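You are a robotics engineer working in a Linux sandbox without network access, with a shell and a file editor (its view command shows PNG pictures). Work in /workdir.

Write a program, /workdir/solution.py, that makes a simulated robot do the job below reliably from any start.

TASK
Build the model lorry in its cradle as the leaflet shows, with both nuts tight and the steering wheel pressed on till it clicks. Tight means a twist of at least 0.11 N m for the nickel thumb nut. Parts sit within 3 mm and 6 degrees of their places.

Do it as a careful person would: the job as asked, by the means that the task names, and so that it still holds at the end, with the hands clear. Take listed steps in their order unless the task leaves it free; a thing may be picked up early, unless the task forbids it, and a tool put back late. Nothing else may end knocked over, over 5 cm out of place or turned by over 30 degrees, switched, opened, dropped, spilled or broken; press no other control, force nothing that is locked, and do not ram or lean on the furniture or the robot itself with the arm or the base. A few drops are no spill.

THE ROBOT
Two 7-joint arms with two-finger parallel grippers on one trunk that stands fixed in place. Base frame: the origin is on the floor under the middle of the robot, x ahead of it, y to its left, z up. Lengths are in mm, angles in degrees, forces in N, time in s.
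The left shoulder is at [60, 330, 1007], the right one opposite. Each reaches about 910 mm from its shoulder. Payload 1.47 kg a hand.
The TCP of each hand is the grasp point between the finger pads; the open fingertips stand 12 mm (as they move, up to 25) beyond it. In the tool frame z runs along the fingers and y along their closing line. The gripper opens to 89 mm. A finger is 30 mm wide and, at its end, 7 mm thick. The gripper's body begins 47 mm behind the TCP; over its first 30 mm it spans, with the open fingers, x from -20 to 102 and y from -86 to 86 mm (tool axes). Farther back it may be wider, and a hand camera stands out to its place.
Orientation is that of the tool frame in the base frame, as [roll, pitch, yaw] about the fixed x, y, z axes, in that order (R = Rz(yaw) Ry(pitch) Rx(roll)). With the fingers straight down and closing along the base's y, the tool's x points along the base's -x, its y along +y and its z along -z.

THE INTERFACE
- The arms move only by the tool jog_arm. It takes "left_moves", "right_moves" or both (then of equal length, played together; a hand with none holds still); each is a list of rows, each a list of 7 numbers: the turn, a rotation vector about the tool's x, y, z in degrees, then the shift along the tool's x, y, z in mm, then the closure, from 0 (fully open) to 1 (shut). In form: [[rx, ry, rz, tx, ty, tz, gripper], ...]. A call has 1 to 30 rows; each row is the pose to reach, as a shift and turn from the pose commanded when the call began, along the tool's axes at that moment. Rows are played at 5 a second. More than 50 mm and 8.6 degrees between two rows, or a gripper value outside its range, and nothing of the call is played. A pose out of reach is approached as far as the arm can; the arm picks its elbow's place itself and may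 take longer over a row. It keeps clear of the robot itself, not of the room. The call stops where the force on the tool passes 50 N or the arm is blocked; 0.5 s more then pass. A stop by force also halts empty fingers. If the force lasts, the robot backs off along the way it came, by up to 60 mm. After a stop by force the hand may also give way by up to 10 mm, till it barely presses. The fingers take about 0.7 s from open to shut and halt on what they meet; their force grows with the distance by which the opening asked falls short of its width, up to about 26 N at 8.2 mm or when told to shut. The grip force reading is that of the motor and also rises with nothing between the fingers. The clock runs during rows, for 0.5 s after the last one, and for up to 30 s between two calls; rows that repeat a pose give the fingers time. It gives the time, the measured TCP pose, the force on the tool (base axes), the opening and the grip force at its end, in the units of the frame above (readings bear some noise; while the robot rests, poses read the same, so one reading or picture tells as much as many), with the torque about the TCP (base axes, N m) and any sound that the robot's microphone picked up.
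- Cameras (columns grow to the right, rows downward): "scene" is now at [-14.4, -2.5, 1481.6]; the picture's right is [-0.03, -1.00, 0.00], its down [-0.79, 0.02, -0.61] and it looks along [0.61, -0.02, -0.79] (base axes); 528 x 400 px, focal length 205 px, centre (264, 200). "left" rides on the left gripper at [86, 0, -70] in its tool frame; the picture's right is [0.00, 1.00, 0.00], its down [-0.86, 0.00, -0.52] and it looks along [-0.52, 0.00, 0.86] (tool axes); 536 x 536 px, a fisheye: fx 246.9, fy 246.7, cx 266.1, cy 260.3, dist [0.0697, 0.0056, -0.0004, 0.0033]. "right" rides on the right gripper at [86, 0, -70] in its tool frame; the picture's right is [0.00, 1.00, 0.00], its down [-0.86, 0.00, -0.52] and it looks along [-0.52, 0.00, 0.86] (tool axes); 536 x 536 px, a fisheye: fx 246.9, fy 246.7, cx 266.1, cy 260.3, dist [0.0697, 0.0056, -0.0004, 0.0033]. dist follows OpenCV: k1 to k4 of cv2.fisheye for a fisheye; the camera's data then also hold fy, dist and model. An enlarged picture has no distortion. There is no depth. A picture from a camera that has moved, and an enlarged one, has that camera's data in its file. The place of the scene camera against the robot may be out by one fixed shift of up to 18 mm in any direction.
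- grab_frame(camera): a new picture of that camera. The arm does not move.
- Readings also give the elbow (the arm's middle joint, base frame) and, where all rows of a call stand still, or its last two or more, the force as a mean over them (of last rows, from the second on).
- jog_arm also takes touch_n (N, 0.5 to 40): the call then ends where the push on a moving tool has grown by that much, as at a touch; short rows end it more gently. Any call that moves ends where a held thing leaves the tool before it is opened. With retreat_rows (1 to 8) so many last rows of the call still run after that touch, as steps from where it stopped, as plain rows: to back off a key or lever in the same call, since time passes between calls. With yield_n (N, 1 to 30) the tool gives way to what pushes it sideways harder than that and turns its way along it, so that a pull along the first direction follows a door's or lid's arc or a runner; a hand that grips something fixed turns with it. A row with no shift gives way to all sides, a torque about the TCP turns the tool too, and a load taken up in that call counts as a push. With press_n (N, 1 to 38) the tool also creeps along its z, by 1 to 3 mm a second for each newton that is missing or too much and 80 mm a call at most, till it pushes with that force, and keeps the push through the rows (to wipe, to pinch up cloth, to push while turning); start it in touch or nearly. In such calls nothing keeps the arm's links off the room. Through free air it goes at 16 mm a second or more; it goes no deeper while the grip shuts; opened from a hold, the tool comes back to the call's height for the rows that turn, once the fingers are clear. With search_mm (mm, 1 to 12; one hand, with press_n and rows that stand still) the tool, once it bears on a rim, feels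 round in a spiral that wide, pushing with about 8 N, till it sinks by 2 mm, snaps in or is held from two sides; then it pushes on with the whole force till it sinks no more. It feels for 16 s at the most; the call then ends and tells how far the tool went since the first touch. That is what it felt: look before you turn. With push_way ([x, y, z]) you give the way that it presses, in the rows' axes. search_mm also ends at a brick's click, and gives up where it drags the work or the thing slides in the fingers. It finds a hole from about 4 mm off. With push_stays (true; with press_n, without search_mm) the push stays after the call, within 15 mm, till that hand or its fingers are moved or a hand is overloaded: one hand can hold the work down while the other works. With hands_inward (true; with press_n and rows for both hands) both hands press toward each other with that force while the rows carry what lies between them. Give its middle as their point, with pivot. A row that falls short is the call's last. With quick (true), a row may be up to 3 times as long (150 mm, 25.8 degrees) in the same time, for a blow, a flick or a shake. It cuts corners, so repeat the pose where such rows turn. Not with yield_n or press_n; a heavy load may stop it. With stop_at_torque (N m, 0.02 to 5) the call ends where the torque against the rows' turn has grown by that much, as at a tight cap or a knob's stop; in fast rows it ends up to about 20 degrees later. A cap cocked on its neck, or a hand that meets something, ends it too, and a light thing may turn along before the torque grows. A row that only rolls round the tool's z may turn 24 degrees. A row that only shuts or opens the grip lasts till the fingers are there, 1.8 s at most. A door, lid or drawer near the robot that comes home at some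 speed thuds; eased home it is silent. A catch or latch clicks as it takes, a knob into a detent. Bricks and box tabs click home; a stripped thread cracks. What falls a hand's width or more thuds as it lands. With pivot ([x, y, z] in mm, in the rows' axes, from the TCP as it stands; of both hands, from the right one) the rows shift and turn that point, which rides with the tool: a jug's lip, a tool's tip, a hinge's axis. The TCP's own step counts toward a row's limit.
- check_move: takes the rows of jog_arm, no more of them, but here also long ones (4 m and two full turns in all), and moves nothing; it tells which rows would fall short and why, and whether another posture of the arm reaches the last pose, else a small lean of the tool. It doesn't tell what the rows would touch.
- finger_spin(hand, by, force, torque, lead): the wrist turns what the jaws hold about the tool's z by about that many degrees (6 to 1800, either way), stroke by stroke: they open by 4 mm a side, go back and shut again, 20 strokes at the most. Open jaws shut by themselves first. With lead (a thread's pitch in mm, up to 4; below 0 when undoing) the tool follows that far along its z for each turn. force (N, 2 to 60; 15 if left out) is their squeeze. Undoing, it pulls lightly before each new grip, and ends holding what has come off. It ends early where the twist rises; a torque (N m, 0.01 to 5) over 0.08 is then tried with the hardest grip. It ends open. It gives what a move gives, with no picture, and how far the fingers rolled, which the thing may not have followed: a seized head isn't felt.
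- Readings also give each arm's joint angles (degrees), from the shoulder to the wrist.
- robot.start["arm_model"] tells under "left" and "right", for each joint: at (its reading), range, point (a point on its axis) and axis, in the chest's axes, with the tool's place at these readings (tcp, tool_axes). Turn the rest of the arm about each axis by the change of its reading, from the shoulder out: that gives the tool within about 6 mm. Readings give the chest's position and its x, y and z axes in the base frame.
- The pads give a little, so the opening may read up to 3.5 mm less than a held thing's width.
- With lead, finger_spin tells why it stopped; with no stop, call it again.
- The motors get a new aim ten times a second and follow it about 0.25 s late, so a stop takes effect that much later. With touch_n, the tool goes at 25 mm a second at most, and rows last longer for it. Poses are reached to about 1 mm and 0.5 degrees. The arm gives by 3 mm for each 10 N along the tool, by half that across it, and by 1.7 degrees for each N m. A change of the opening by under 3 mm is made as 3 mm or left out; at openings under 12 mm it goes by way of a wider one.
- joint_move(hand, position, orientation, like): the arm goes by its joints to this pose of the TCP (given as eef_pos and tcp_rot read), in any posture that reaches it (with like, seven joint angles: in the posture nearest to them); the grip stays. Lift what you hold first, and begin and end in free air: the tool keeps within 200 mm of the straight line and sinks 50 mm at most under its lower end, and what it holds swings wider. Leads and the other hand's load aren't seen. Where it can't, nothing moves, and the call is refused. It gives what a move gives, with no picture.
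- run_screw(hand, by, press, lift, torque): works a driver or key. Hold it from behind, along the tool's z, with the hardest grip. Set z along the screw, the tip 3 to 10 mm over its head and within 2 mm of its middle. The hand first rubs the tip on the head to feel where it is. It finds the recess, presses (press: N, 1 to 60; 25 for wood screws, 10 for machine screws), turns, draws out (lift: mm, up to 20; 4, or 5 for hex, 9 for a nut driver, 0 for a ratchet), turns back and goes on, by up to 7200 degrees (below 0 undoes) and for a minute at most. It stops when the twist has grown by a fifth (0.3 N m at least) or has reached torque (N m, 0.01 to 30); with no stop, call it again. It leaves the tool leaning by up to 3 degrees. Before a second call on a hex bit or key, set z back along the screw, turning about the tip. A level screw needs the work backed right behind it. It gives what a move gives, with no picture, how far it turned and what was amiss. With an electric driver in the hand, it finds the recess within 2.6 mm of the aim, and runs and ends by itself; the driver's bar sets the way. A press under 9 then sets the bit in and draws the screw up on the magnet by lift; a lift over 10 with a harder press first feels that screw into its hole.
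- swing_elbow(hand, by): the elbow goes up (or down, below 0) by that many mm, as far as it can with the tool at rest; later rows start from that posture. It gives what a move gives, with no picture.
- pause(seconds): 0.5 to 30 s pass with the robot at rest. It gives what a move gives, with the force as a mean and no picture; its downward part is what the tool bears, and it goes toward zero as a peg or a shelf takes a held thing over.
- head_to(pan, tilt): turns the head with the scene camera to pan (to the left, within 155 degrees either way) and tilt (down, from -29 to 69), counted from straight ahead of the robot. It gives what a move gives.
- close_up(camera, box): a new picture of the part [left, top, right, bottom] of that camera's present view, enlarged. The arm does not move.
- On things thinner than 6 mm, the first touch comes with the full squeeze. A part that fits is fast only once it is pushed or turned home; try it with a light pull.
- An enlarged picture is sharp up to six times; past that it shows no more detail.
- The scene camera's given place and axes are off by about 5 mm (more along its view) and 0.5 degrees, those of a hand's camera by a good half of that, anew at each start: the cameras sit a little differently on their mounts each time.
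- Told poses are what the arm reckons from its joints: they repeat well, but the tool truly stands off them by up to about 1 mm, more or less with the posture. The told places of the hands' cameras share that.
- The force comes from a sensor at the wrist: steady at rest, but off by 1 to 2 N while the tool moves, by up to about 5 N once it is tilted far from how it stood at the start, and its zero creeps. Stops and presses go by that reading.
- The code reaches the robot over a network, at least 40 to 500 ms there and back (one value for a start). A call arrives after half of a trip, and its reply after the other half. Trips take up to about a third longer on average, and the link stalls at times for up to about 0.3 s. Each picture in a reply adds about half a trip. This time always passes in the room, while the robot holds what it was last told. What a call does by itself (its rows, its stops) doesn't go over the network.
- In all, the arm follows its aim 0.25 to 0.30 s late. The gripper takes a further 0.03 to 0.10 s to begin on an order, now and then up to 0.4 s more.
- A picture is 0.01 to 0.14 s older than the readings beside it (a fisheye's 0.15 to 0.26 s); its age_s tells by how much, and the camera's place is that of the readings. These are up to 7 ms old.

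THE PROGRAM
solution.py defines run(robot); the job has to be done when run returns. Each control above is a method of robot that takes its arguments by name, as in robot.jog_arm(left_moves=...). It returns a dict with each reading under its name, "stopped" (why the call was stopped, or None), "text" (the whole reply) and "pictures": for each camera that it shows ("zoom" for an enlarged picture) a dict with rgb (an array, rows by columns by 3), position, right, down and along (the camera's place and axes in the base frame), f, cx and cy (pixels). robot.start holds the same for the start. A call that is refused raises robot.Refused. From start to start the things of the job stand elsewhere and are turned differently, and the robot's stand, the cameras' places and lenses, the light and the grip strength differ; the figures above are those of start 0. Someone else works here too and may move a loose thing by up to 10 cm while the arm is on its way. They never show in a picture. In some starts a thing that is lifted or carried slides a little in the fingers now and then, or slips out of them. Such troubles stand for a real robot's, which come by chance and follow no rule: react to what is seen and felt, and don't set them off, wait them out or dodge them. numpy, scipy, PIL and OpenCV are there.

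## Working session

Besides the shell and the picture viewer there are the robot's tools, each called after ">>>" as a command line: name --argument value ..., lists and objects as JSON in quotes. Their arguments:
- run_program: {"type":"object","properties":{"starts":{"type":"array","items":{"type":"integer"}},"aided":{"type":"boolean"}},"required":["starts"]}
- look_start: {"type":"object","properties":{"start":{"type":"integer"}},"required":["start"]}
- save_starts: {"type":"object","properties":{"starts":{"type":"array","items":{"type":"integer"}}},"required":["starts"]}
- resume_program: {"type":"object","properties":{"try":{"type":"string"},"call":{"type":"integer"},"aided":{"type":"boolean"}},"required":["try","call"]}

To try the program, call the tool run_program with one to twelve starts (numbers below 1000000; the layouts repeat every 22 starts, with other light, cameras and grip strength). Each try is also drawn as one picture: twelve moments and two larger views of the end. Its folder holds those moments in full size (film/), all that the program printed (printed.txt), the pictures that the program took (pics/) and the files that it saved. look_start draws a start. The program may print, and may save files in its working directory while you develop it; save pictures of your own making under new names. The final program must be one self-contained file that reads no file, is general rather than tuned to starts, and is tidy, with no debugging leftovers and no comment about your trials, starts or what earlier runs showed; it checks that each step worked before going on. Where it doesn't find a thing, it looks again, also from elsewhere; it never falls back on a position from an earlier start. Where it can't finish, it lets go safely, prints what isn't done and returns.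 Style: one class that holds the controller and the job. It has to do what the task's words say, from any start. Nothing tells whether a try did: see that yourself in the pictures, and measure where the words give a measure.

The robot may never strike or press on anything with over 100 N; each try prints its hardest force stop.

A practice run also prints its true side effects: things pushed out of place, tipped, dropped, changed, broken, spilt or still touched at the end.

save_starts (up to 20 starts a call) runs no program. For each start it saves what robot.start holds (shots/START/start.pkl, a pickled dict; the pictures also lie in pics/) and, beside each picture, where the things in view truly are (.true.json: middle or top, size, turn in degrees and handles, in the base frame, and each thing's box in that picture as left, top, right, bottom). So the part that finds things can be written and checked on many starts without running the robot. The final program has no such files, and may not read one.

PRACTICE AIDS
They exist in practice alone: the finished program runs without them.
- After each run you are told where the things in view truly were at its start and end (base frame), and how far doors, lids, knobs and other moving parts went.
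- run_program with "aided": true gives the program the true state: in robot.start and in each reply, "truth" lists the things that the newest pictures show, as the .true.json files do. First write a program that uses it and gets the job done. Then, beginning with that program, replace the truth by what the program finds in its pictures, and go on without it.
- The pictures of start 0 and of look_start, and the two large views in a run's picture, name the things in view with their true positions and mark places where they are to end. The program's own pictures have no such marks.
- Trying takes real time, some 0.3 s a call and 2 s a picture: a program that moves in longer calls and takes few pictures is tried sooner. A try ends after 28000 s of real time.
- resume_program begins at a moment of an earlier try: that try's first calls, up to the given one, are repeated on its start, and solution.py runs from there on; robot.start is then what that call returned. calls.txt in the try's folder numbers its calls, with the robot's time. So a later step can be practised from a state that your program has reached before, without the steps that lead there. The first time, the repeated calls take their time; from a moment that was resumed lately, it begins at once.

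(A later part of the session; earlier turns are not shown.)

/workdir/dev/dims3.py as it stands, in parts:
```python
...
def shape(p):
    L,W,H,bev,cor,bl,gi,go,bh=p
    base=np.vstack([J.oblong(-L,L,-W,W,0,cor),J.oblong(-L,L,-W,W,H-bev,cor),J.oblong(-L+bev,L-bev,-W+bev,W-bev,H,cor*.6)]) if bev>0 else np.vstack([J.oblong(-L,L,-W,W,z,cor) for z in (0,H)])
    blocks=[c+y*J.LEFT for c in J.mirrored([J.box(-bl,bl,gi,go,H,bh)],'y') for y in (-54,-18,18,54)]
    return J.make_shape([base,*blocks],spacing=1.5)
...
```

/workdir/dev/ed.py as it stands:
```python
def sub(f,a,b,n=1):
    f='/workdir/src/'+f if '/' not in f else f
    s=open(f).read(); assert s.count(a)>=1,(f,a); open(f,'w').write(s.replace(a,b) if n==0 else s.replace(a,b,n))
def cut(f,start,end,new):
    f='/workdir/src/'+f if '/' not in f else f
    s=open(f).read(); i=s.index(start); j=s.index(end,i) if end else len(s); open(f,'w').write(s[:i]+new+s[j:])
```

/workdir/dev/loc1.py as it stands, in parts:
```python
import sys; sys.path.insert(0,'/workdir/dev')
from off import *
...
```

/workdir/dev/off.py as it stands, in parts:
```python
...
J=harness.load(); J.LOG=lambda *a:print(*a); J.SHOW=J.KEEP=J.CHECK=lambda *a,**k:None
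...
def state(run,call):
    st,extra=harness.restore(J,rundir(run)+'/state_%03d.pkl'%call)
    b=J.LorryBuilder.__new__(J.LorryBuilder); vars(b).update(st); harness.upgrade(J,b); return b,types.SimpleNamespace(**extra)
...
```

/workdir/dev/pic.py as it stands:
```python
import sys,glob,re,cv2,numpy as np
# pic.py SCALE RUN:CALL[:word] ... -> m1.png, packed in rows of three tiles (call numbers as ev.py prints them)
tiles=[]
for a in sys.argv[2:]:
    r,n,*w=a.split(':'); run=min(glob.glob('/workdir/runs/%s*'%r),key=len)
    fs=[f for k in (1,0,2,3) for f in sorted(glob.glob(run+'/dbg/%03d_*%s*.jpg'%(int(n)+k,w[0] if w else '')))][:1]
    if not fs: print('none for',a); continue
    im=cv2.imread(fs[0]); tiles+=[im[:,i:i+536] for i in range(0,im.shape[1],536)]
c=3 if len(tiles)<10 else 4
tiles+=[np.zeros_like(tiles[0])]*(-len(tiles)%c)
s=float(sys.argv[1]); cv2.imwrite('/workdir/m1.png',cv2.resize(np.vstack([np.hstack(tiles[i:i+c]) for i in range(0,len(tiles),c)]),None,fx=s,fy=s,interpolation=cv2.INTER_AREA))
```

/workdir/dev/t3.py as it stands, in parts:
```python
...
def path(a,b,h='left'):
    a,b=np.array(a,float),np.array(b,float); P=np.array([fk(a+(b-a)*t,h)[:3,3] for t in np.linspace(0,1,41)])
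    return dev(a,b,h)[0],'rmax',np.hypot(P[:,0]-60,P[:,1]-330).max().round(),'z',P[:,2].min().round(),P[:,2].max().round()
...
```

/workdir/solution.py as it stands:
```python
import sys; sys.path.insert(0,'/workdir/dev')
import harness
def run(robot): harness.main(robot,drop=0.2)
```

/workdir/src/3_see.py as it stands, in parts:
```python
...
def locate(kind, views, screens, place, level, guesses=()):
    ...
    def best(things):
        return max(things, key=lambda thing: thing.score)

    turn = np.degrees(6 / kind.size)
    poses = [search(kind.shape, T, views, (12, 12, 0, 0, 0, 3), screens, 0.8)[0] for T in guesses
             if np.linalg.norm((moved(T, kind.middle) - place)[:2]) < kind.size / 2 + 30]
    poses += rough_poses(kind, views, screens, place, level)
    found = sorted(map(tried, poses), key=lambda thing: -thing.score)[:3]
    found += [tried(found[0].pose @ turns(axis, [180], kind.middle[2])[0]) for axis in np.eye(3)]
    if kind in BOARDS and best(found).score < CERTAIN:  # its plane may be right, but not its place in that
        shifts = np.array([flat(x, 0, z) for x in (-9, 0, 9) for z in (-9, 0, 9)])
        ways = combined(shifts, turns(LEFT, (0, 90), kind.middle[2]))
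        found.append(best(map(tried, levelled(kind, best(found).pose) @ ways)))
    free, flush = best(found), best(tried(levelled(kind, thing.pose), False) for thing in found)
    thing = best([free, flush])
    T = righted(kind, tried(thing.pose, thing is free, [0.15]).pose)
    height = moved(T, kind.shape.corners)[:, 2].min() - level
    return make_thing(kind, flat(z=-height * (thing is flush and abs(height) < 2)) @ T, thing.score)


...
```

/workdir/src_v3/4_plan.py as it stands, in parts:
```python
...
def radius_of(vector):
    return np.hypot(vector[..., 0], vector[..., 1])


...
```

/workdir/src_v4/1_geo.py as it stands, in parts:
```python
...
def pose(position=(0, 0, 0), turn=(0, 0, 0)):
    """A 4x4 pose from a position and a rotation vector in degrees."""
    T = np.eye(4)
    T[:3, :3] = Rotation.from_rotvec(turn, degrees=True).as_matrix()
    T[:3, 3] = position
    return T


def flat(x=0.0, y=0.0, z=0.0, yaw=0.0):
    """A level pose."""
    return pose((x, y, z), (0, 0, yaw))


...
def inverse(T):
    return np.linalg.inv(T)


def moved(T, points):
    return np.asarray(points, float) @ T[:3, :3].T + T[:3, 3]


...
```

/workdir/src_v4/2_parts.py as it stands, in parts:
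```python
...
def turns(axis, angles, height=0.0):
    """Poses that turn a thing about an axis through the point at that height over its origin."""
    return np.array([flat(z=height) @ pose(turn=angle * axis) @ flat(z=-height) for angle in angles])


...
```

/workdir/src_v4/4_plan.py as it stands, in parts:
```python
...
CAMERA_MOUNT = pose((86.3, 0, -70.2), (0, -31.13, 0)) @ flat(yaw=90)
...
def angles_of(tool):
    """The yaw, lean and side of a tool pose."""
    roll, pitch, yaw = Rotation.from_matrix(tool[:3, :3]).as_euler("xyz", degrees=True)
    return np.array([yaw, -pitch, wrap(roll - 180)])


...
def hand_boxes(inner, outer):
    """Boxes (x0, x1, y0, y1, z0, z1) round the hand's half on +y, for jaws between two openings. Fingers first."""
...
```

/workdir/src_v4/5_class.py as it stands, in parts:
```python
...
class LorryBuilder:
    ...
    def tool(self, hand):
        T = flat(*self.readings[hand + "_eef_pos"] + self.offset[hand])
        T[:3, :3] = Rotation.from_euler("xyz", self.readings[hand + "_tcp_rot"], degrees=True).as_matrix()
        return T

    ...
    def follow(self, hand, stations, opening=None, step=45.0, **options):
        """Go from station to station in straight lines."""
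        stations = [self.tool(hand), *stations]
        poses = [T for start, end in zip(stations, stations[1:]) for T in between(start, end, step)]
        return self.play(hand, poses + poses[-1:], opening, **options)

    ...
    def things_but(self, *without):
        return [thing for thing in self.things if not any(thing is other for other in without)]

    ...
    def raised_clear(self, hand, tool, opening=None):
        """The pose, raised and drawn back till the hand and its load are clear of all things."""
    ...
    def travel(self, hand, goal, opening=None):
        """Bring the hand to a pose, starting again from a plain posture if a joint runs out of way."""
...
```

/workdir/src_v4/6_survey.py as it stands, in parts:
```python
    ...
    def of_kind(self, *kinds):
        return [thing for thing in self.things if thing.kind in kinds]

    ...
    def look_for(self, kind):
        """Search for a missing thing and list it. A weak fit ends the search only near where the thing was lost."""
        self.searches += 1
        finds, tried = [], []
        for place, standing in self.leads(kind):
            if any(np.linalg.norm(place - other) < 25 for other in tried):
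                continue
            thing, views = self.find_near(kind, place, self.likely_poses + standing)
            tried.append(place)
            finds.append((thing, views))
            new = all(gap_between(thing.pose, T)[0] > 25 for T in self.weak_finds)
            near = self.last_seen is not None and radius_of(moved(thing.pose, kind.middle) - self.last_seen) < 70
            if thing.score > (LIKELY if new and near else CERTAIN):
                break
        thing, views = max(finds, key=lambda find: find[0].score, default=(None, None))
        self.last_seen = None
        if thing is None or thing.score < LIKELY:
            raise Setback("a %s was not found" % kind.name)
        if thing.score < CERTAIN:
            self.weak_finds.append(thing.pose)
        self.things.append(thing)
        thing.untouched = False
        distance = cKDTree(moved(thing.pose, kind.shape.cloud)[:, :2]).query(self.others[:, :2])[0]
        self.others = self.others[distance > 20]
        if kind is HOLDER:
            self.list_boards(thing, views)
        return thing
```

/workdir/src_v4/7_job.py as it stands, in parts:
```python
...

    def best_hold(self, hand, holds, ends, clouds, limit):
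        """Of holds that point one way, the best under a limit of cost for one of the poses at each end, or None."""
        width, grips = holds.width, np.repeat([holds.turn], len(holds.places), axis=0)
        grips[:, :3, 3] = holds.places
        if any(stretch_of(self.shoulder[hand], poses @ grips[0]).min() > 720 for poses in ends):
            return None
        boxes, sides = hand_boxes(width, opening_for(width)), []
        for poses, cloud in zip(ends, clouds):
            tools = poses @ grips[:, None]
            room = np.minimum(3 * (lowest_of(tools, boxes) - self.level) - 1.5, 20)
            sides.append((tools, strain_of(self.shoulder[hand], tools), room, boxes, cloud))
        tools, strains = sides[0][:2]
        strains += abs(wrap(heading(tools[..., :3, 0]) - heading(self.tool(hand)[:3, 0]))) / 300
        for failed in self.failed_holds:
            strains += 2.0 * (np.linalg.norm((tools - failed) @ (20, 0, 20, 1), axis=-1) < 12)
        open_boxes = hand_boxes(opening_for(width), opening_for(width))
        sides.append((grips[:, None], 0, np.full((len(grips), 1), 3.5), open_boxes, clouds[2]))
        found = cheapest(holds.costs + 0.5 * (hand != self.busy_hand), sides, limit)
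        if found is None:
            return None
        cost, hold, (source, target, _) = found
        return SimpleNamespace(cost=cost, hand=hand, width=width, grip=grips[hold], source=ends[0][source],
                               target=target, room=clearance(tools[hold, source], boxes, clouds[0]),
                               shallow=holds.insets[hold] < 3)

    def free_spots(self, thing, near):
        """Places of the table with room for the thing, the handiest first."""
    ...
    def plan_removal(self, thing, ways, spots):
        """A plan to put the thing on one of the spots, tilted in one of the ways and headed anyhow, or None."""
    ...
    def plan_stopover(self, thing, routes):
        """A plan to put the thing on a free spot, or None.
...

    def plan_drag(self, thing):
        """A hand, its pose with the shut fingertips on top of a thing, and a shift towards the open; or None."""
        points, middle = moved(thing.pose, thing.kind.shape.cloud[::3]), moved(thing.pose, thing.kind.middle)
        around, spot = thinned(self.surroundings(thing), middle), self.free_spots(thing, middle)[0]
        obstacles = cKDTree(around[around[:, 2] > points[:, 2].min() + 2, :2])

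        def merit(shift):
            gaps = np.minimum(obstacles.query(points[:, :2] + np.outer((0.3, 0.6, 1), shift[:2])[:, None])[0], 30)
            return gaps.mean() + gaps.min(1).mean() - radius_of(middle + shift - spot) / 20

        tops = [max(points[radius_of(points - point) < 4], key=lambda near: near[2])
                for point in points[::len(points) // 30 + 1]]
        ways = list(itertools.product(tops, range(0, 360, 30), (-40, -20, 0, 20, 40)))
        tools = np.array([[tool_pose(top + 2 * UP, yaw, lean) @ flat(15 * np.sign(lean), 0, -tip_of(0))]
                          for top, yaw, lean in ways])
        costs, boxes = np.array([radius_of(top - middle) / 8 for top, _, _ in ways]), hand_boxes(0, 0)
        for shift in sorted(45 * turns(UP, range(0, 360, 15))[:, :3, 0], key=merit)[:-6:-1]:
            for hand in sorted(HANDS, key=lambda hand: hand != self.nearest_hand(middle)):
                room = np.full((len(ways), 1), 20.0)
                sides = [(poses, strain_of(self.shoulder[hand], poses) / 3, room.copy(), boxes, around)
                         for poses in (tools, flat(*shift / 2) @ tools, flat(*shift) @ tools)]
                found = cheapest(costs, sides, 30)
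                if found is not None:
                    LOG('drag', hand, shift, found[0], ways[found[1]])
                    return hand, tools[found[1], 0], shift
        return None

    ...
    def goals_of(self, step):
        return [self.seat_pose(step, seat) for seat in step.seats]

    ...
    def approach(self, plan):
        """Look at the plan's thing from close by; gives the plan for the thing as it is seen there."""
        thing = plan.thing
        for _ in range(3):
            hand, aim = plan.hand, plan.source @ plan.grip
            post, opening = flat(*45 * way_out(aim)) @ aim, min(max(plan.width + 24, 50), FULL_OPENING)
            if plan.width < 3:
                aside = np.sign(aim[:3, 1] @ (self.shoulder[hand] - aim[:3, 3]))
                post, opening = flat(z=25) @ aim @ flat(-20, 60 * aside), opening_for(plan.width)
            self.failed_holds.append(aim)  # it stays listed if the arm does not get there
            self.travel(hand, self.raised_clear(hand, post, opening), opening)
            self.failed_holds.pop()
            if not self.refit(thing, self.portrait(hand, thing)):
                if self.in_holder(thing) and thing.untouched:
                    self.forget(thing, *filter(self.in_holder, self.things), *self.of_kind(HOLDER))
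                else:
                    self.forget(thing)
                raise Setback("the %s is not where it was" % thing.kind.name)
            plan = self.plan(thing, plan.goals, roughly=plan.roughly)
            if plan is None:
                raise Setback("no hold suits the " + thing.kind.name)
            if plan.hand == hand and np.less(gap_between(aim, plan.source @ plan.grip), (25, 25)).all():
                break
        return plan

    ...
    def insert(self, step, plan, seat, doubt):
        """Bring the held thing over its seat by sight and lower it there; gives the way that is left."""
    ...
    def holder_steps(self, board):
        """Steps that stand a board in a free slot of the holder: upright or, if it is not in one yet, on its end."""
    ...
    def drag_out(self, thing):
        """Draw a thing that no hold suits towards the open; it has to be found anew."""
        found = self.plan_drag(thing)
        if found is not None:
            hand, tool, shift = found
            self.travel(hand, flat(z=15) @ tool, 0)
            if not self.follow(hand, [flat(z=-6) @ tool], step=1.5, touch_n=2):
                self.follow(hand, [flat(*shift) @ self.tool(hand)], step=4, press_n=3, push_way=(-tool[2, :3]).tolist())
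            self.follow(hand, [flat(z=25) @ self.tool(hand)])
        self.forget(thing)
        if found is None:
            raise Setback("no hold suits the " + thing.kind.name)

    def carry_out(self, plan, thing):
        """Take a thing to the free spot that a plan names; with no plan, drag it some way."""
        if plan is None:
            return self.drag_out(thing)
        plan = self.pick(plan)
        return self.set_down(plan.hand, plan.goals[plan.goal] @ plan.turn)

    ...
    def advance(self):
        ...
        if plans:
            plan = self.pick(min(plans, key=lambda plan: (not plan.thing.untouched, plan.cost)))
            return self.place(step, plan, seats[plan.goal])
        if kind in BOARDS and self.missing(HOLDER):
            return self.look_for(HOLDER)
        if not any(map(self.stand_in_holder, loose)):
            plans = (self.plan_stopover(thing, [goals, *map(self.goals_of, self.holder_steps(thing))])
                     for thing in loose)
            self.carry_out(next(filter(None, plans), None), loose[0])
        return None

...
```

```bash
cd /workdir && python3 - <<'E'
import sys; sys.path.insert(0,'/workdir/dev')
from ed import *
cut('src/3_see.py','''    if kind in BOARDS and best(found).score < CERTAIN:''','''    free, flush =''','''    if kind in BOARDS and best(found).score < CERTAIN:  # some of its holes may have been taken for others
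        ways = [flat(i * PITCH / 2, 0, j * PITCH / 2) @ turns(LEFT, [90 * (i % 2)], kind.middle[2])[0]
                for i, j in itertools.product(range(-2, 3), repeat=2) if i % 2 == j % 2]
        found.append(best(map(tried, best(found).pose @ ways)))
''')
sub('src/6_survey.py','"a %s was not found"','"no %s was found"')
sub('src/7_job.py','''            self.failed_holds.append(aim)  # it stays listed if the arm does not get there
            self.travel(hand, self.raised_clear(hand, post, opening), opening)
            self.failed_holds.pop()
''','''            while moved(inverse(post @ CAMERA_MOUNT) @ thing.pose, thing.kind.shape.corners)[:, 2].min() < 55:
                post = post @ flat(z=-10)
            self.failed_holds.append(aim)  # it stays listed if the arm does not get there, or the thing is not seen
            self.travel(hand, self.raised_clear(hand, post, opening), opening)
''')
sub('src/7_job.py','''            plan = self.plan(thing, plan.goals, roughly=plan.roughly)
''','''            self.failed_holds.pop()
            plan = self.plan(thing, plan.goals, roughly=plan.roughly)
''')
sub('src/7_job.py','''        for failed in self.failed_holds:
            strains += 2.0 * (np.linalg.norm((tools - failed) @ (20, 0, 20, 1), axis=-1) < 12)
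''','''        strains += 2.0 * self.failures_at(tools)
''')
sub('src/7_job.py','''    def best_hold(self''','''    def failures_at(self, tools):
        """How often a hold has failed at about each of these poses of the hand."""
        return sum(np.linalg.norm((tools - failed) @ (20, 0, 20, 1), axis=-1) < 12 for failed in self.failed_holds)

    def best_hold(self''')
sub('src/7_job.py','''        costs, boxes = np.array([radius_of(top - middle) / 8 for top, _, _ in ways]), hand_boxes(0, 0)
''','''        costs = np.array([radius_of(top - middle) / 8 for top, _, _ in ways]) + 2 * self.failures_at(tools[:, 0])
        boxes = hand_boxes(0, 0)
''')
sub('src/7_job.py','''            self.travel(hand, flat(z=15) @ tool, 0)
            if not self.follow(hand, [flat(z=-6) @ tool], step=1.5, touch_n=2):
                self.follow(hand, [flat(*shift) @ self.tool(hand)], step=4, press_n=3, push_way=(-tool[2, :3]).tolist())
''','''            self.failed_holds.append(tool)  # should the thing stay where it is, it is to be tried differently
            self.travel(hand, flat(z=15) @ tool, 0)
            if not self.follow(hand, [flat(z=-6) @ tool], step=1.5, touch_n=2):
                stations = [self.tool(hand)] * 8 + [flat(*shift) @ self.tool(hand)]
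                self.follow(hand, stations, step=4, press_n=3, push_way=(-tool[2, :3]).tolist())
''')
E
sed -n '/^def between/,/^def /p' src/4_plan.py; python3 dev/loc1.py 064_start232 371; cat dev/wrap.sh; ls runs/064_start225/state_1[3-9]*
```

```text
def between(start, end, step=45.0, turn=7.5):
    """Poses along the straight way from start to end, no farther apart than step and turn."""
    shift, spin = end[:3, 3] - start[:3, 3], turn_of(end @ inverse(start))
    count = int(max(np.linalg.norm(shift) / step, np.linalg.norm(spin) / turn)) + 1
    return [nudged(start, np.r_[shift, spin] * i / count) for i in range(1, count + 1)]


def stretch_of(shoulder, tools):
10.65962815284729 0.44815775916149775 [592.52  14.67 798.6 ] [591.66  17.29 760.28] [('end board', [593.0, 14.0, 799.0], 0), ('end board', [861.0, -75.0, 758.0], 0)]
#!/bin/bash
# usage: [DROP=p] wrap.sh [RUN CALL]
if [ -n "$1" ]; then A=",'$1',$2"; fi
printf "import sys; sys.path.insert(0,'/workdir/dev')\nimport harness\ndef run(robot): harness.main(robot$A,drop=${DROP:-0})\n" > /workdir/solution.py
runs/064_start225/state_131.pkl
runs/064_start225/state_144.pkl
runs/064_start225/state_165.pkl
runs/064_start225/state_169.pkl
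runs/064_start225/state_190.pkl
runs/064_start225/state_194.pkl
```

```bash
cd /workdir && DROP=0 dev/wrap.sh 064_start232 545 && cat solution.py
```

```text
import sys; sys.path.insert(0,'/workdir/dev')
import harness
def run(robot): harness.main(robot,'064_start232',545,drop=0)
```

>>> resume_program --try "064_start232" --call 545 --aided true

```text
start 232: the program ran to its end; ended at 2639 s after 479 calls; force stops 0; side effects: none; picture: runs/065_start232/film.png
truly, at the start (base frame, mm): wheel set middle [360.0, 33.0, 759.0], turned -158.0 degrees; wheel set middle [495.0, 72.0, 759.0], turned -42.0 degrees; wheel set middle [433.0, 89.0, 759.0], turned -130.0 degrees; lorry chassis middle [486.0, -80.0, 767.0], turned -45.0 degrees; brass radiator middle [584.0, -79.0, 757.0], turned -67.0 degrees; teal bonnet middle [726.0, 56.0, 755.0], turned 63.0 degrees; red seat middle [606.0, 179.0, 753.0], turned 33.0 degrees; cream cab middle [578.0, 333.0, 769.0], turned 102.0 degrees; teal cab roof middle [542.0, 218.0, 747.0], turned -131.0 degrees; load bed middle [734.0, -256.0, 753.0], turned -71.0 degrees; side board middle [782.0, -149.0, 758.0], turned -47.0 degrees; side board middle [808.0, -124.0, 758.0], turned -47.0 degrees; end board middle [835.0, -99.0, 758.0], turned -47.0 degrees; end board middle [861.0, -75.0, 758.0], turned -47.0 degrees; steering wheel middle [676.0, 140.0, 744.0], turned -20.0 degrees; nickel thumb nut middle [641.0, -133.0, 745.0], turned 142.0 degrees
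truly, at the end (base frame, mm): wheel set middle [579.0, 31.0, 769.0], turned -44.0 degrees; wheel set middle [646.0, -35.0, 769.0], turned 135.0 degrees; wheel set middle [677.0, -65.0, 769.0], turned -45.0 degrees; lorry chassis middle [628.0, -17.0, 789.0], turned -44.0 degrees; brass radiator middle [592.0, -99.0, 745.0], turned -69.0 degrees; teal bonnet middle [726.0, 56.0, 755.0], turned 63.0 degrees; red seat middle [606.0, 179.0, 753.0], turned 33.0 degrees; cream cab middle [578.0, 333.0, 769.0], turned 102.0 degrees; teal cab roof middle [542.0, 218.0, 747.0], turned -131.0 degrees; load bed middle [662.0, -50.0, 798.0], turned -43.0 degrees; side board middle [782.0, -149.0, 758.0], turned -47.0 degrees; side board middle [808.0, -124.0, 758.0], turned -47.0 degrees; end board middle [592.0, 16.0, 797.0], turned -110.0 degrees; end board middle [624.0, -15.0, 809.0], turned -133.0 degrees; steering wheel middle [676.0, 140.0, 744.0], turned -20.0 degrees; nickel thumb nut middle [681.0, -68.0, 800.0], turned 7.0 degrees
Setback: the end board slipped out of the fingers.
Setback: the fingers missed the end board.
Setback: the fingers missed the end board.
Setback: no end board was found.
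Giving up: too many setbacks.
Not done: 1 x end board, 2 x side board, 1 x seat, 1 x bonnet, 1 x radiator, 1 x steering wheel, 1 x cab, 1 x roof.
```

```bash
cd /workdir; python3 dev/ev.py 065_start232 | grep -v "^[0-9]* \(sits\|kept\|down\|joint\)" | cut -c1-170 | head -90
```

```text
0 plan end board None (+14)
0 drag right [-45 0 0] 2.8230075118011513 ([557.29, -54.49, 744.47], 330, 0)
552 search end board [[575.05, -57.65, 750.33], [638.0, -79.97, 788.94]]
561 locate end board 0.64 [576.34 -55.14 748.07] 89.46
561 plan end board None (+13)
561 drag right [-45 0 0] 3.172293654953107 ([555.5, -56.33, 744.31], 150, 0)
570 search end board [[574.4, -56.93, 750.33], [641.96, -83.72, 785.47]]
579 locate end board 0.64 [576.3 -55.11 747.9] 89.55
579 plan end board None (+12)
579 drag right [-45 0 0] 3.2560415658830673 ([579.63, -49.53, 750.83], 60, 20)
587 search end board [[573.89, -58.02, 750.33]]
596 locate end board 0.66 [575.12 -55.86 747.75] 89.64
596 plan end board None (+14)
596 drag right [-45 0 0] 3.204496722392319 ([571.11, -49.84, 749.19], 0, 20)
604 search end board [[572.53, -57.31, 750.33], [637.95, -79.38, 786.87]]
613 locate end board 0.71 [573.4 -56.12 747.1] 89.38
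613 plan end board None (+13)
613 drag right [-45 0 0] 3.245825127367988 ([569.64, -49.93, 748.52], 30, 20)
621 search end board [[571.69, -57.47, 750.33], [612.59, -55.91, 794.27]]
630 locate end board 0.71 [572.32 -56.31 747.02] 87.71
630 plan end board None (+12)
630 drag right [-45 0 0] 3.1879009354022627 ([558.66, -49.93, 747], 0, 0)
638 search end board [[571.09, -57.04, 750.33], [638.53, -80.97, 788.36]]
647 locate end board 0.76 [571.83 -56.18 746.88] 89.34
647 plan end board None (+14)
647 drag right [-45 0 0] 3.312529630375068 ([565.55, -50.92, 747.64], 60, 20)
655 search end board [[571.33, -57.26, 750.33], [614.19, -55.66, 781.57], [641.01, -83.26, 790.8]]
664 locate end board 0.76 [571.86 -56.13 746.95] 89.7
664 plan end board None (+13)
664 drag right [-45 0 0] 3.324085397419051 ([559.15, -58.32, 745.02], 180, 0)
673 search end board [[567.5, -53.8, 750.33], [641.25, -82.62, 777.14]]
682 locate end board 0.77 [568.16 -53.31 747.03] 88.41
682 plan end board None (+12)
682 drag right [-43.47 -11.65 0] 2.9192772487167016 ([562.55, -57.61, 746.06], 90, 20)
690 search end board [[567.34, -53.77, 750.33], [641.02, -82.72, 784.48], [611.22, -54.6, 790.51]]
699 locate end board 0.8 [567.54 -53.22 747.25] 88.17
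699 plan end board None (+14)
699 drag right [-43.47 -11.65 0] 2.8685037580881083 ([561.93, -57.52, 746.28], 240, 0)
708 search end board [[567.04, -53.48, 750.33], [640.3, -83.56, 790.38], [614.14, -55.54, 778.13]]
717 locate end board 0.73 [567.24 -53.23 747.08] 88.66
717 plan end board None (+13)
717 drag right [-43.47 -11.65 0] 3.1232106973553053 ([563.88, -48.48, 748.28], 270, -20)
726 search end board [[566.66, -53.61, 750.33], [640.17, -82.43, 783.55]]
735 locate end board 0.83 [566.89 -52.94 747.26] 88.21
735 plan end board None (+12)
735 drag right [-43.47 -11.65 0] 3.300129517950359 ([573.3, -56.26, 748.82], 0, 0)
743 search end board [[550.4, -55.53, 750.32], [638.58, -81.85, 789.88], [610.93, -54.58, 793.32]]
752 locate end board 1.08 [549.97 -56.35 741.18] 90.0
752 plan end board (right, c24.9 w28, tip, [-7.75, -11.73, 14], [49.45, 50, -0], [-137.11, -40, 0], goal 0 room 3.3) (+2)
755 refit end board [0.92 0.92 0.92] [-0.05 -0.26 -0.19] 0.15
755 plan end board (right, c24.6 w28, tip, [-7.75, -11.73, 14], [49.6, 50, -0], [-137.11, -40, 0], goal 0 room 3.1) 
761 grasp [0.88 -0.72 -0.64]
764 SETBACK the end board slipped out of the fingers
767 search end board [[553.92, -42.69, 750.28]]
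776 locate end board 1.04 [553.44 -42.66 741.18] 90.0
776 plan end board (right, c22.2 w41, tip, [0, -14.25, 9.95], [36.01, 70, 0], [136.96, -20, 0], goal 1 room 5.2) 
779 refit end board [1.01 1.01 1.01] [0.55 0.16 -0.11] 0.21
779 plan end board (right, c21.8 w41, tip, [0, -14.25, 9.95], [36.22, 70, 0], [136.96, -20, 0], goal 1 room 4.5) 
787 SETBACK the fingers missed the end board
796 REACH row 1'}

796 unwinding [30 -5 1 105 0 79 -0]
799 search end board [[551.01, -38.0, 750.33], [639.8, -82.14, 783.56]]
808 locate end board 1.03 [550.81 -38.47 741.18] 90.0
808 plan end board (right, c24.2 w41, tip, [0, -14.25, 9.95], [34.85, 70, 0], [136.96, -20, 0], goal 1 room 9.2) 
811 refit end board [0.96 0.96 0.96] [-0.69 0.15 -0.23] 0.2
811 plan end board (right, c23.8 w41, tip, [0, -14.25, 9.95], [35.05, 70, 0], [136.96, -20, 0], goal 1 room 9.8) 
819 SETBACK the fingers missed the end board
828 REACH row 1'}

828 unwinding [30 -5 0 105 0 79 -0]
831 search end board [[546.91, -34.22, 750.33], [611.32, -54.27, 789.83], [639.13, -82.03, 791.24]]
840 locate end board 1.04 [547.05 -34.79 741.18] 90.0
840 plan end board (right, c26.0 w41, tip, [0, -13.1, 12.69], [34.69, 60, -0], [136.96, -30, 0], goal 1 room 12.8) 
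843 refit end board [0.87 0.87 0.87] [-0.04 -0.31 -0.25] 0.17
843 plan end board (right, c25.7 w41, tip, [0, -13.1, 12.69], [34.86, 60, -0], [136.96, -30, 0], goal 1 room 12.5) 
849 grasp [0.77 -0.62 -0.81]
859 placed end board [0.75 0.76 0.76 0.33]
862 search end board []
865 search end board [[638.74, -81.13, 787.81]]
870 search end board [[837.5, 249.46, 749.37], [873.51, 102.95, 749.66], [930.98, 143.44, 749.12]]
875 search end board [[653.16, -95.59, 775.44]]
878 search end board [[1001.01, -241.18, 749.0], [976.92, -216.89, 749.31], [979.28, 112.19, 748.44]]
883 search end board []
886 search end board [[697.17, 270.4, 749.82], [742.31, 231.62, 749.35]]
897 locate end board 0.25 [642.94 -65.68 780.19] 21.41
909 locate end board 0.09 [762.47 225.28 766.7] 73.82
921 locate end board 0.19 [984.46 -205.69 765.55] 67.51
930 locate end board 0.15 [1013.16 -215.64 753.23] 28.25
941 locate end board 0.15 [685.36 222.26 769.82] 19.75
```

```bash
cd /workdir && grep -E "press_n" -B1 runs/065_start232/log.txt | grep jog | cut -c1-200 | sed -e "s/'push_way': \[[^]]*\]//" | awk '{print substr($0,1,150)}' | head -24; python3 dev/ev.py 065_start232 941 1100 | grep -v "^[0-9]* \(sits\|kept\|down\|joint\)" | cut -c1-170 | head -20; python3 dev/pic.py 0.7 065_start232:752 065_start232:776 065_start232:808
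```

```text
548 74/1184 jog_a r 14 {'touch_n': 2} [557.6, -55.2, 771.2] [179.9, -0.1, -29.9] w 0.0 F [0.1, 0.3, 0.6] [34, 34, -6, 104, 5, 42, 56] stopped in row 1
549 76/1189 jog_a r 21 {'press_n': 3, } [512.8, -54.6, 764.8] [-179.9, -0.2, -29.9] w 0.0 F [2.1, 0.3, 3.4] [37, 29, -6, 115, 4, 37, 58]  
566 157/1256 jog_a r 16 {'touch_n': 2} [555.8, -56.6, 770.5] [-180.0, -0.1, 149.7] w 0.0 F [-0.4, -0.1, 0.4] [26, 34, 3, 105, -2, 42, -120] stopped in
567 159/1260 jog_a r 21 {'press_n': 3, } [511.3, -56.7, 764.5] [179.8, 0.0, 149.6] w 0.0 F [2.1, -0.2, 3.4] [28, 28, 3, 115, -3, 36, -117]  
583 237/1324 jog_a r 15 {'touch_n': 2} [582.3, -45.2, 778.7] [-179.8, -20.1, 59.9] w 0.0 F [-0.5, 0.3, 0.3] [8, 32, 19, 115, 6, 18, -42] stopped in ro
584 239/1329 jog_a r 21 {'press_n': 3, } [539.4, -45.0, 768.3] [179.9, -20.3, 59.9] w 0.0 F [1.6, -0.1, 3.1] [8, 29, 21, 1
600 318/1391 jog_a r 15 {'touch_n': 2} [577.5, -50.6, 777.4] [179.9, -19.9, 0.1] w 0.0 F [-0.6, -0.1, 1.4] [41, 30, -12, 117, -15, 17, 45] stopped in 
601 320/1396 jog_a r 21 {'press_n': 3, } [533.6, -49.8, 768.3] [180.0, -20.0, 0.0] w 0.0 F [1.7, 0.1, 3.6] [47, 27, -16, 
617 387/1458 jog_a r 15 {'touch_n': 2} [574.5, -47.7, 776.8] [179.9, -19.9, 30.3] w 0.0 F [-0.6, -0.1, 0.2] [24, 29, 4, 120, -6, 11, 3] stopped in row
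618 389/1463 jog_a r 21 {'press_n': 3, } [530.8, -46.9, 768.3] [179.8, -20.2, 30.3] w 0.0 F [1.8, -0.4, 3.8] [29, 26, 2, 12
634 445/1525 jog_a r 15 {'touch_n': 2} [559.5, -50.4, 774.6] [179.9, -0.2, 0.0] w 0.0 F [-0.4, -0.3, 0.6] [41, 35, -13, 103, 10, 43, 23] stopped in ro
635 447/1530 jog_a r 21 {'press_n': 3, } [516.0, -50.2, 764.8] [-180.0, -0.4, -0.1] w 0.0 F [2.3, -0.9, 3.6] [44, 30, -12, 113, 10, 37, 25]  
651 510/1594 jog_a r 15 {'touch_n': 2} [569.3, -46.1, 776.2] [179.9, -19.9, 60.0] w 0.0 F [-1.0, 0.0, 0.2] [33, 30, -5, 116, 36, 21, -63] stopped in r
652 512/1598 jog_a r 21 {'press_n': 3, } [526.6, -46.4, 768.3] [179.6, -20.1, 60.0] w 0.0 F [1.9, -0.3, 3.7] [33, 26, -1, 
669 572/1665 jog_a r 16 {'touch_n': 2} [559.2, -57.9, 773.5] [179.9, -0.2, 179.8] w 0.0 F [-0.3, 0.1, 0.3] [34, 34, -6, 104, 5, 42, -155] stopped in r
670 574/1670 jog_a r 21 {'press_n': 3, } [515.7, -57.8, 764.7] [179.8, 0.1, 179.9] w 0.0 F [2.4, -0.2, 3.6] [36, 29, -5, 114, 4, 37, -152]  
686 627/1733 jog_a r 16 {'touch_n': 2} [563.2, -51.9, 774.9] [180.0, -19.9, 89.9] w 0.0 F [-0.7, 0.3, -0.5] [8, 33, 18, 112, 18, 30, -82] stopped in r
687 628/1738 jog_a r 21 {'press_n': 3, } [522.9, -63.6, 768.3] [179.6, -20.0, 90.0] w 0.0 F [1.8, 1.0, 3.8] [6, 28, 20, 1
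704 690/1805 jog_a r 15 {'touch_n': 2} [562.3, -58.1, 774.5] [180.0, 0.1, -120.0] w 0.0 F [-0.4, 0.3, 0.0] [28, 34, 1, 104, 0, 42, 149] stopped in row
705 692/1810 jog_a r 21 {'press_n': 3, } [520.7, -69.0, 764.8] [-179.8, 0.3, -120.0] w 0.0 F [2.1, 0.5, 3.9] [29, 28, 0,
722 761/1879 jog_a r 16 {'touch_n': 2} [564.3, -42.9, 777.1] [179.8, 20.1, -90.0] w 0.0 F [-0.4, -0.1, -0.7] [15, 32, 11, 110, 24, 32, 94] stopped in 
723 763/1884 jog_a r 21 {'press_n': 3, } [522.8, -54.4, 768.1] [-179.7, 19.6, -89.9] w 0.0 F [1.9, 0.4, 2.8] [15, 27, 13, 1
739 821/1947 jog_a r 15 {'touch_n': 2} [574.6, -56.6, 775.7] [179.8, -0.1, 0.2] w 0.0 F [-0.4, 0.4, 0.3] [32, 36, -5, 100, 4, 44, 26] stopped in row 1
740 823/1952 jog_a r 21 {'press_n': 3, } [532.7, -67.8, 766.5] [179.9, -0.4, 0.2] w 0.0 F [1.1, 0.6, 3.3] [34, 30, -5, 112, 4, 38, 27]  
941 locate end board 0.15 [685.36 222.26 769.82] 19.75
950 locate end board 0.23 [853.29 99.72 792.7] 70.98
959 locate end board 0.22 [853.58 99.65 792.58] 69.11
970 locate end board 0.2 [982.61 -205.41 750.79] 58.5
982 locate end board 0.18 [673.42 275.63 839.6] 0.0
991 locate end board 0.16 [668.95 283.04 844.22] 85.82
1000 locate end board 0.2 [854.88 104.19 798.77] 26.19
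1009 locate end board 0.19 [850.6 102.49 795.35] 0.0
1018 locate end board 0.14 [1027.71 129.7 779.59] 35.6
1018 SETBACK no end board was found
1024 FINISHED [1 x end board, 2 x side board, 1 x seat, 1 x bonnet, 1 x radiator, 1 x steering wheel, 1 x cab, 1 x roof]
```

View /workdir/m1.png

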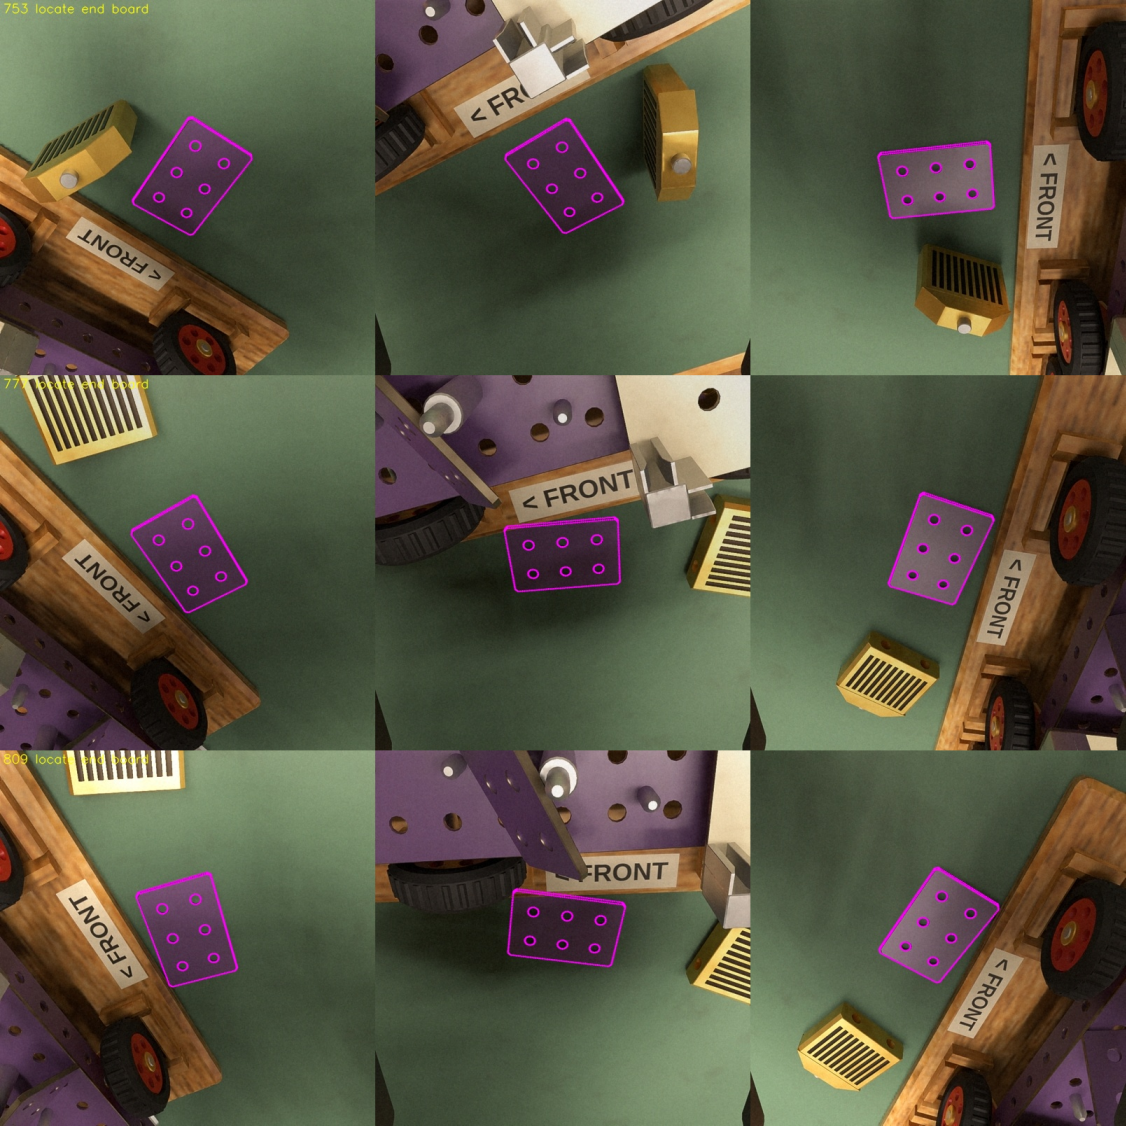

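```bash
cd /workdir && python3 - <<'E'
import sys; sys.path.insert(0,'/workdir/dev')
from ed import *
sub('src/7_job.py','''    def plan_drag(self, thing):''','''    def plan_clearing(self, thing):
        """A plan to take a loose part that stands close beside a thing to a free spot, or None."""
        points = cKDTree(moved(thing.pose, thing.kind.shape.cloud)[:, :2])
        for other in self.things_but(thing, self.cradle, *self.of_kind(HOLDER), *filter(self.in_holder, self.things)):
            if other.seat is None and points.query(moved(other.pose, other.kind.shape.cloud)[:, :2])[0].min() < 25:
                plan = self.plan_removal(other, other.pose[None], self.free_spots(other, other.pose[:3, 3]))
                if plan is not None:
                    return plan
        return None

    def plan_drag(self, thing):''')
sub('src/7_job.py','''            self.carry_out(next(filter(None, plans), None), loose[0])
''','''            self.carry_out(next(filter(None, plans), None) or self.plan_clearing(loose[0]), loose[0])
''')
E
cat > /tmp/t2.py <<'E'
import sys; sys.path.insert(0,'/workdir/dev')
from off import *
b,ex=state('064_start232',545)
bd=[t for t in b.of_kind(J.END_BOARD) if t.seat is None][0]
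t0=time.time(); p=b.plan_clearing(bd); print(time.time()-t0, p and (p.thing.kind.name,p.goals[p.goal][:3,3]))
p.thing.pose=p.goals[p.goal]@J.flat(z=-4)
step=J.LEAFLET[J.RANK['end board']]; goals=b.goals_of(step)
J.LOG=lambda *a:None
def d(p): return p and (p.hand,round(p.cost,1),p.width,J.angles_of(p.source@p.grip).round(),round(p.room,1))
print('direct',d(b.plan(bd,goals)))
for s in b.holder_steps(bd): print('holder',d(b.plan(bd,b.goals_of(s))))
print('stop',d(b.plan_stopover(bd,[goals,*map(b.goals_of,b.holder_steps(bd))])))
E
python3 /tmp/t2.py 2>&1 | cut -c1-200; sed -n '/^def holds_of/,/^def cheapest/p' src/4_plan.py
```

```text
plan radiator ('right', 'c2.2 w10', 'tip', array([-0., -0., 23.]), array([22.81,  0.  ,  0.  ]), array([22.81,  0.  ,  0.  ]), 'goal 0 room 12.3')
0.9719681739807129 ('radiator', array([ 543.17, -164.24,  744.33]))
direct None
holder None
holder None
stop ('left', np.float64(5.5), 28, array([-135.,    3.,    0.]), np.float64(5.1))
def holds_of(kind, frame, width):
    """For each way the tool may point at a thing: the places from which it pinches it, and how poor a hold each is."""
    cloud, middle = moved(inverse(frame), kind.shape.cloud), moved(inverse(frame), kind.middle)
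    face, back = (cloud[(abs(cloud[:, 1] - y) < 0.35) & (abs(cloud[:, 0]) < 55)] for y in (width / 2, -width / 2))
    gaps, opposite = cKDTree(back[:, ::2]).query(face[:, ::2])
    pairs = np.stack([face, back[opposite]], 1)[gaps < gaps.min() + 3]
    sides = np.ptp(pairs[:, 0, ::2], axis=0)
    thin = kind in BOARDS and sides.min() < 2
    cells = np.round(pairs[:, 0] / (1 if thin else max(2, np.sqrt(sides.prod()) / 14)))
    pairs = pairs[np.unique(cells, axis=0, return_index=True)[1]]
    for camera_side, lean in itertools.product(HALF_TURN, range(-180, 180, 10)):
        T = tool_pose((0, 0, 0), camera_side, lean)
        ends, weight = pairs @ T[:3, [0, 2]], middle @ T[:3, [0, 2]]
        ends = ends[:, :1 if gaps.min() < 1 else 2]
        spots, depths = ends.mean(1), ends[..., 1].max(1)
        tips = lattice(weight[0] + np.arange(-36, 37, 2), np.arange(depths.min() + 2, depths.max() + 7), 0)
        tips = tips.reshape(-1, 3)[:, :2]
        aside, depth = np.moveaxis(tips[:, None, None] - ends, -1, 0)
        inset = np.minimum(np.minimum(depth, 35 - depth), 15 - abs(aside)).min(2)
        good = inset.max(1) > (0.3 if thin else 2)
        tips, inset = tips[good], inset[good]
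        share = (inset > 0) / (inset > 0).sum(1, keepdims=True)
        centre = share @ spots
        spread = np.sqrt(np.maximum(share @ (spots ** 2).sum(1) - (centre ** 2).sum(1), 0))
        lever = abs((centre - weight) @ (AHEAD @ T[:3, [0, 2]]))
        costs = (0.6 * np.maximum(7 - inset.max(1), 0) + lever / 12 + 6 / (1 + spread)
                 + abs(tips[:, 0] - centre[:, 0]) / 15 + np.maximum(tips[:, 1] - centre[:, 1] - 10, 0) / 30)
        fair = costs < costs.min() + (11 if thin else 5)
        places = moved(frame, (tips[fair] - (0, tip_of(width))) @ T[:3, [0, 2]].T)
        yield SimpleNamespace(width=width, turn=frame @ T, places=places, costs=costs[fair], insets=inset.max(1)[fair])


def over(spot, kind, T, height):
    """The pose, shifted so that a thing hangs that high over a spot."""
    return flat(*spot - np.r_[moved(T, kind.middle)[:2], moved(T, kind.shape.corners)[:, 2].min() - height]) @ T


def slanted_holds(kind, T):
    """Holds across the long edges of a board that lies at a slant, with the jaws closing level."""
    _, y, z = np.cross(UP, T[:3, 0]) @ T[:3, :3]
    turn = np.arctan2(z, y)
    if kind not in BOARDS or not 0.07 < abs(np.cos(turn)) < 0.65:
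        return []
    width = 28 * abs(np.sin(turn)) + 1.8 * abs(np.cos(turn))
    return list(holds_of(kind, pose(kind.middle, np.degrees(turn) * AHEAD), width))


def cheapest(costs, sides, limit):
```

```bash
cd /workdir && cat > dev/flatstat.py <<'E'
import glob,re,subprocess,collections,sys
rows=[]
for run in sorted(glob.glob('/workdir/runs/0[5-9]*')):
    name=run.split('/')[-1]
    if int(name[:3])<int(sys.argv[1]): continue
    try: L=subprocess.run(['python3','dev/ev.py',name],capture_output=True,text=True).stdout.splitlines()
    except: continue
    loc=None; plan=None
    for l in L:
        w=l.split()
        if len(w)<2: continue
        m=re.match(r'\d+ locate (\w+) board (\S+) \[\S+ \S+ (\S+)\] (\S+)',l)
        if m: loc=(m[1],float(m[3]),float(m[4]))
        m=re.match(r'\d+ plan \w+ board \((\w+), c(\S+) w(\d+), tip, \[.*?\], \[\S+, (\S+), (\S+)\], \[\S+, (\S+), \S+\], goal \d+ room (\S+)\)',l)
        if m: plan=m.groups()
        if loc and plan and (w[1] in('SETBACK','placed','INJECT') or (w[1]=='search')):
            if loc[1]<742.5: rows.append((name[:3]+name[9:],w[0],loc[0],'w'+plan[2],'lean',round(float(plan[3])),'->',round(float(plan[5])),'c',plan[1],'room',plan[6],plan[0][0],' '.join(w[1:5])))
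            loc=plan=None
for r in sorted(rows,key=lambda r:(r[2],r[3],abs(r[5]))): print(*r)
E
python3 dev/flatstat.py 55
```

```text
057121 474 end w1 lean 0 -> 0 c 3.2 room 13.6 r placed end board [0.9
064229 445 end w28 lean 0 -> 0 c 3.2 room 4.7 r placed end board [0.8
064229 553 end w28 lean 2 -> 2 c 6.6 room 4.1 r placed end board [0.83
061144 744 end w28 lean 12 -> 12 c 7.4 room 4.1 r placed end board [0.65
065232 764 end w28 lean 50 -> -40 c 24.6 room 3.1 r SETBACK the end board
060118 444 end w41 lean 0 -> 0 c 9.1 room 2.3 r placed end board [0.72
057130 414 end w41 lean 1 -> 1 c 4.9 room 2.9 r placed end board [0.78
060110 383 end w41 lean 1 -> 1 c 4.5 room 4.0 r placed end board [0.72
057121 569 end w41 lean 10 -> 10 c 12.9 room 5.3 r placed end board [0.7
061144 714 end w41 lean -30 -> 60 c 24.0 room 20.0 r placed end board [0.62
064229 415 end w41 lean 30 -> -60 c 25.0 room 3.0 r placed end board [0.72
064229 483 end w41 lean 60 -> -30 c 22.2 room 20.0 r placed end board [0.78
065232 859 end w41 lean 60 -> -30 c 25.7 room 12.5 r placed end board [0.75
057121 502 end w41 lean 70 -> -20 c 21.8 room 20.0 r placed end board [0.71
057121 536 end w41 lean 70 -> -20 c 23.8 room 20.0 r placed end board [0.7
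057121 602 end w41 lean 70 -> -20 c 22.7 room 20.0 r placed end board [0.71
060110 412 end w41 lean 70 -> -20 c 21.8 room 20.0 r placed end board [0.73
060110 437 end w41 lean 70 -> -20 c 23.8 room 20.0 r placed end board [0.68
061144 682 end w41 lean 70 -> -20 c 21.8 room 18.7 r SETBACK the fingers missed
064229 582 end w41 lean 70 -> -20 c 21.8 room 20.0 r placed end board [0.77
065232 787 end w41 lean 70 -> -20 c 21.8 room 4.5 r SETBACK the fingers missed
065232 819 end w41 lean 70 -> -20 c 23.8 room 9.8 r SETBACK the fingers missed
057115 689 side w28 lean -20 -> 70 c 20.2 room 2.6 r search side board [[521.28,
061151 702 side w28 lean -20 -> 70 c 16.4 room 4.2 l SETBACK the fingers met
061151 787 side w28 lean -20 -> 70 c 17.8 room 3.4 l search side board []
061151 736 side w28 lean 30 -> -60 c 17.4 room 3.4 l SETBACK the fingers met
```

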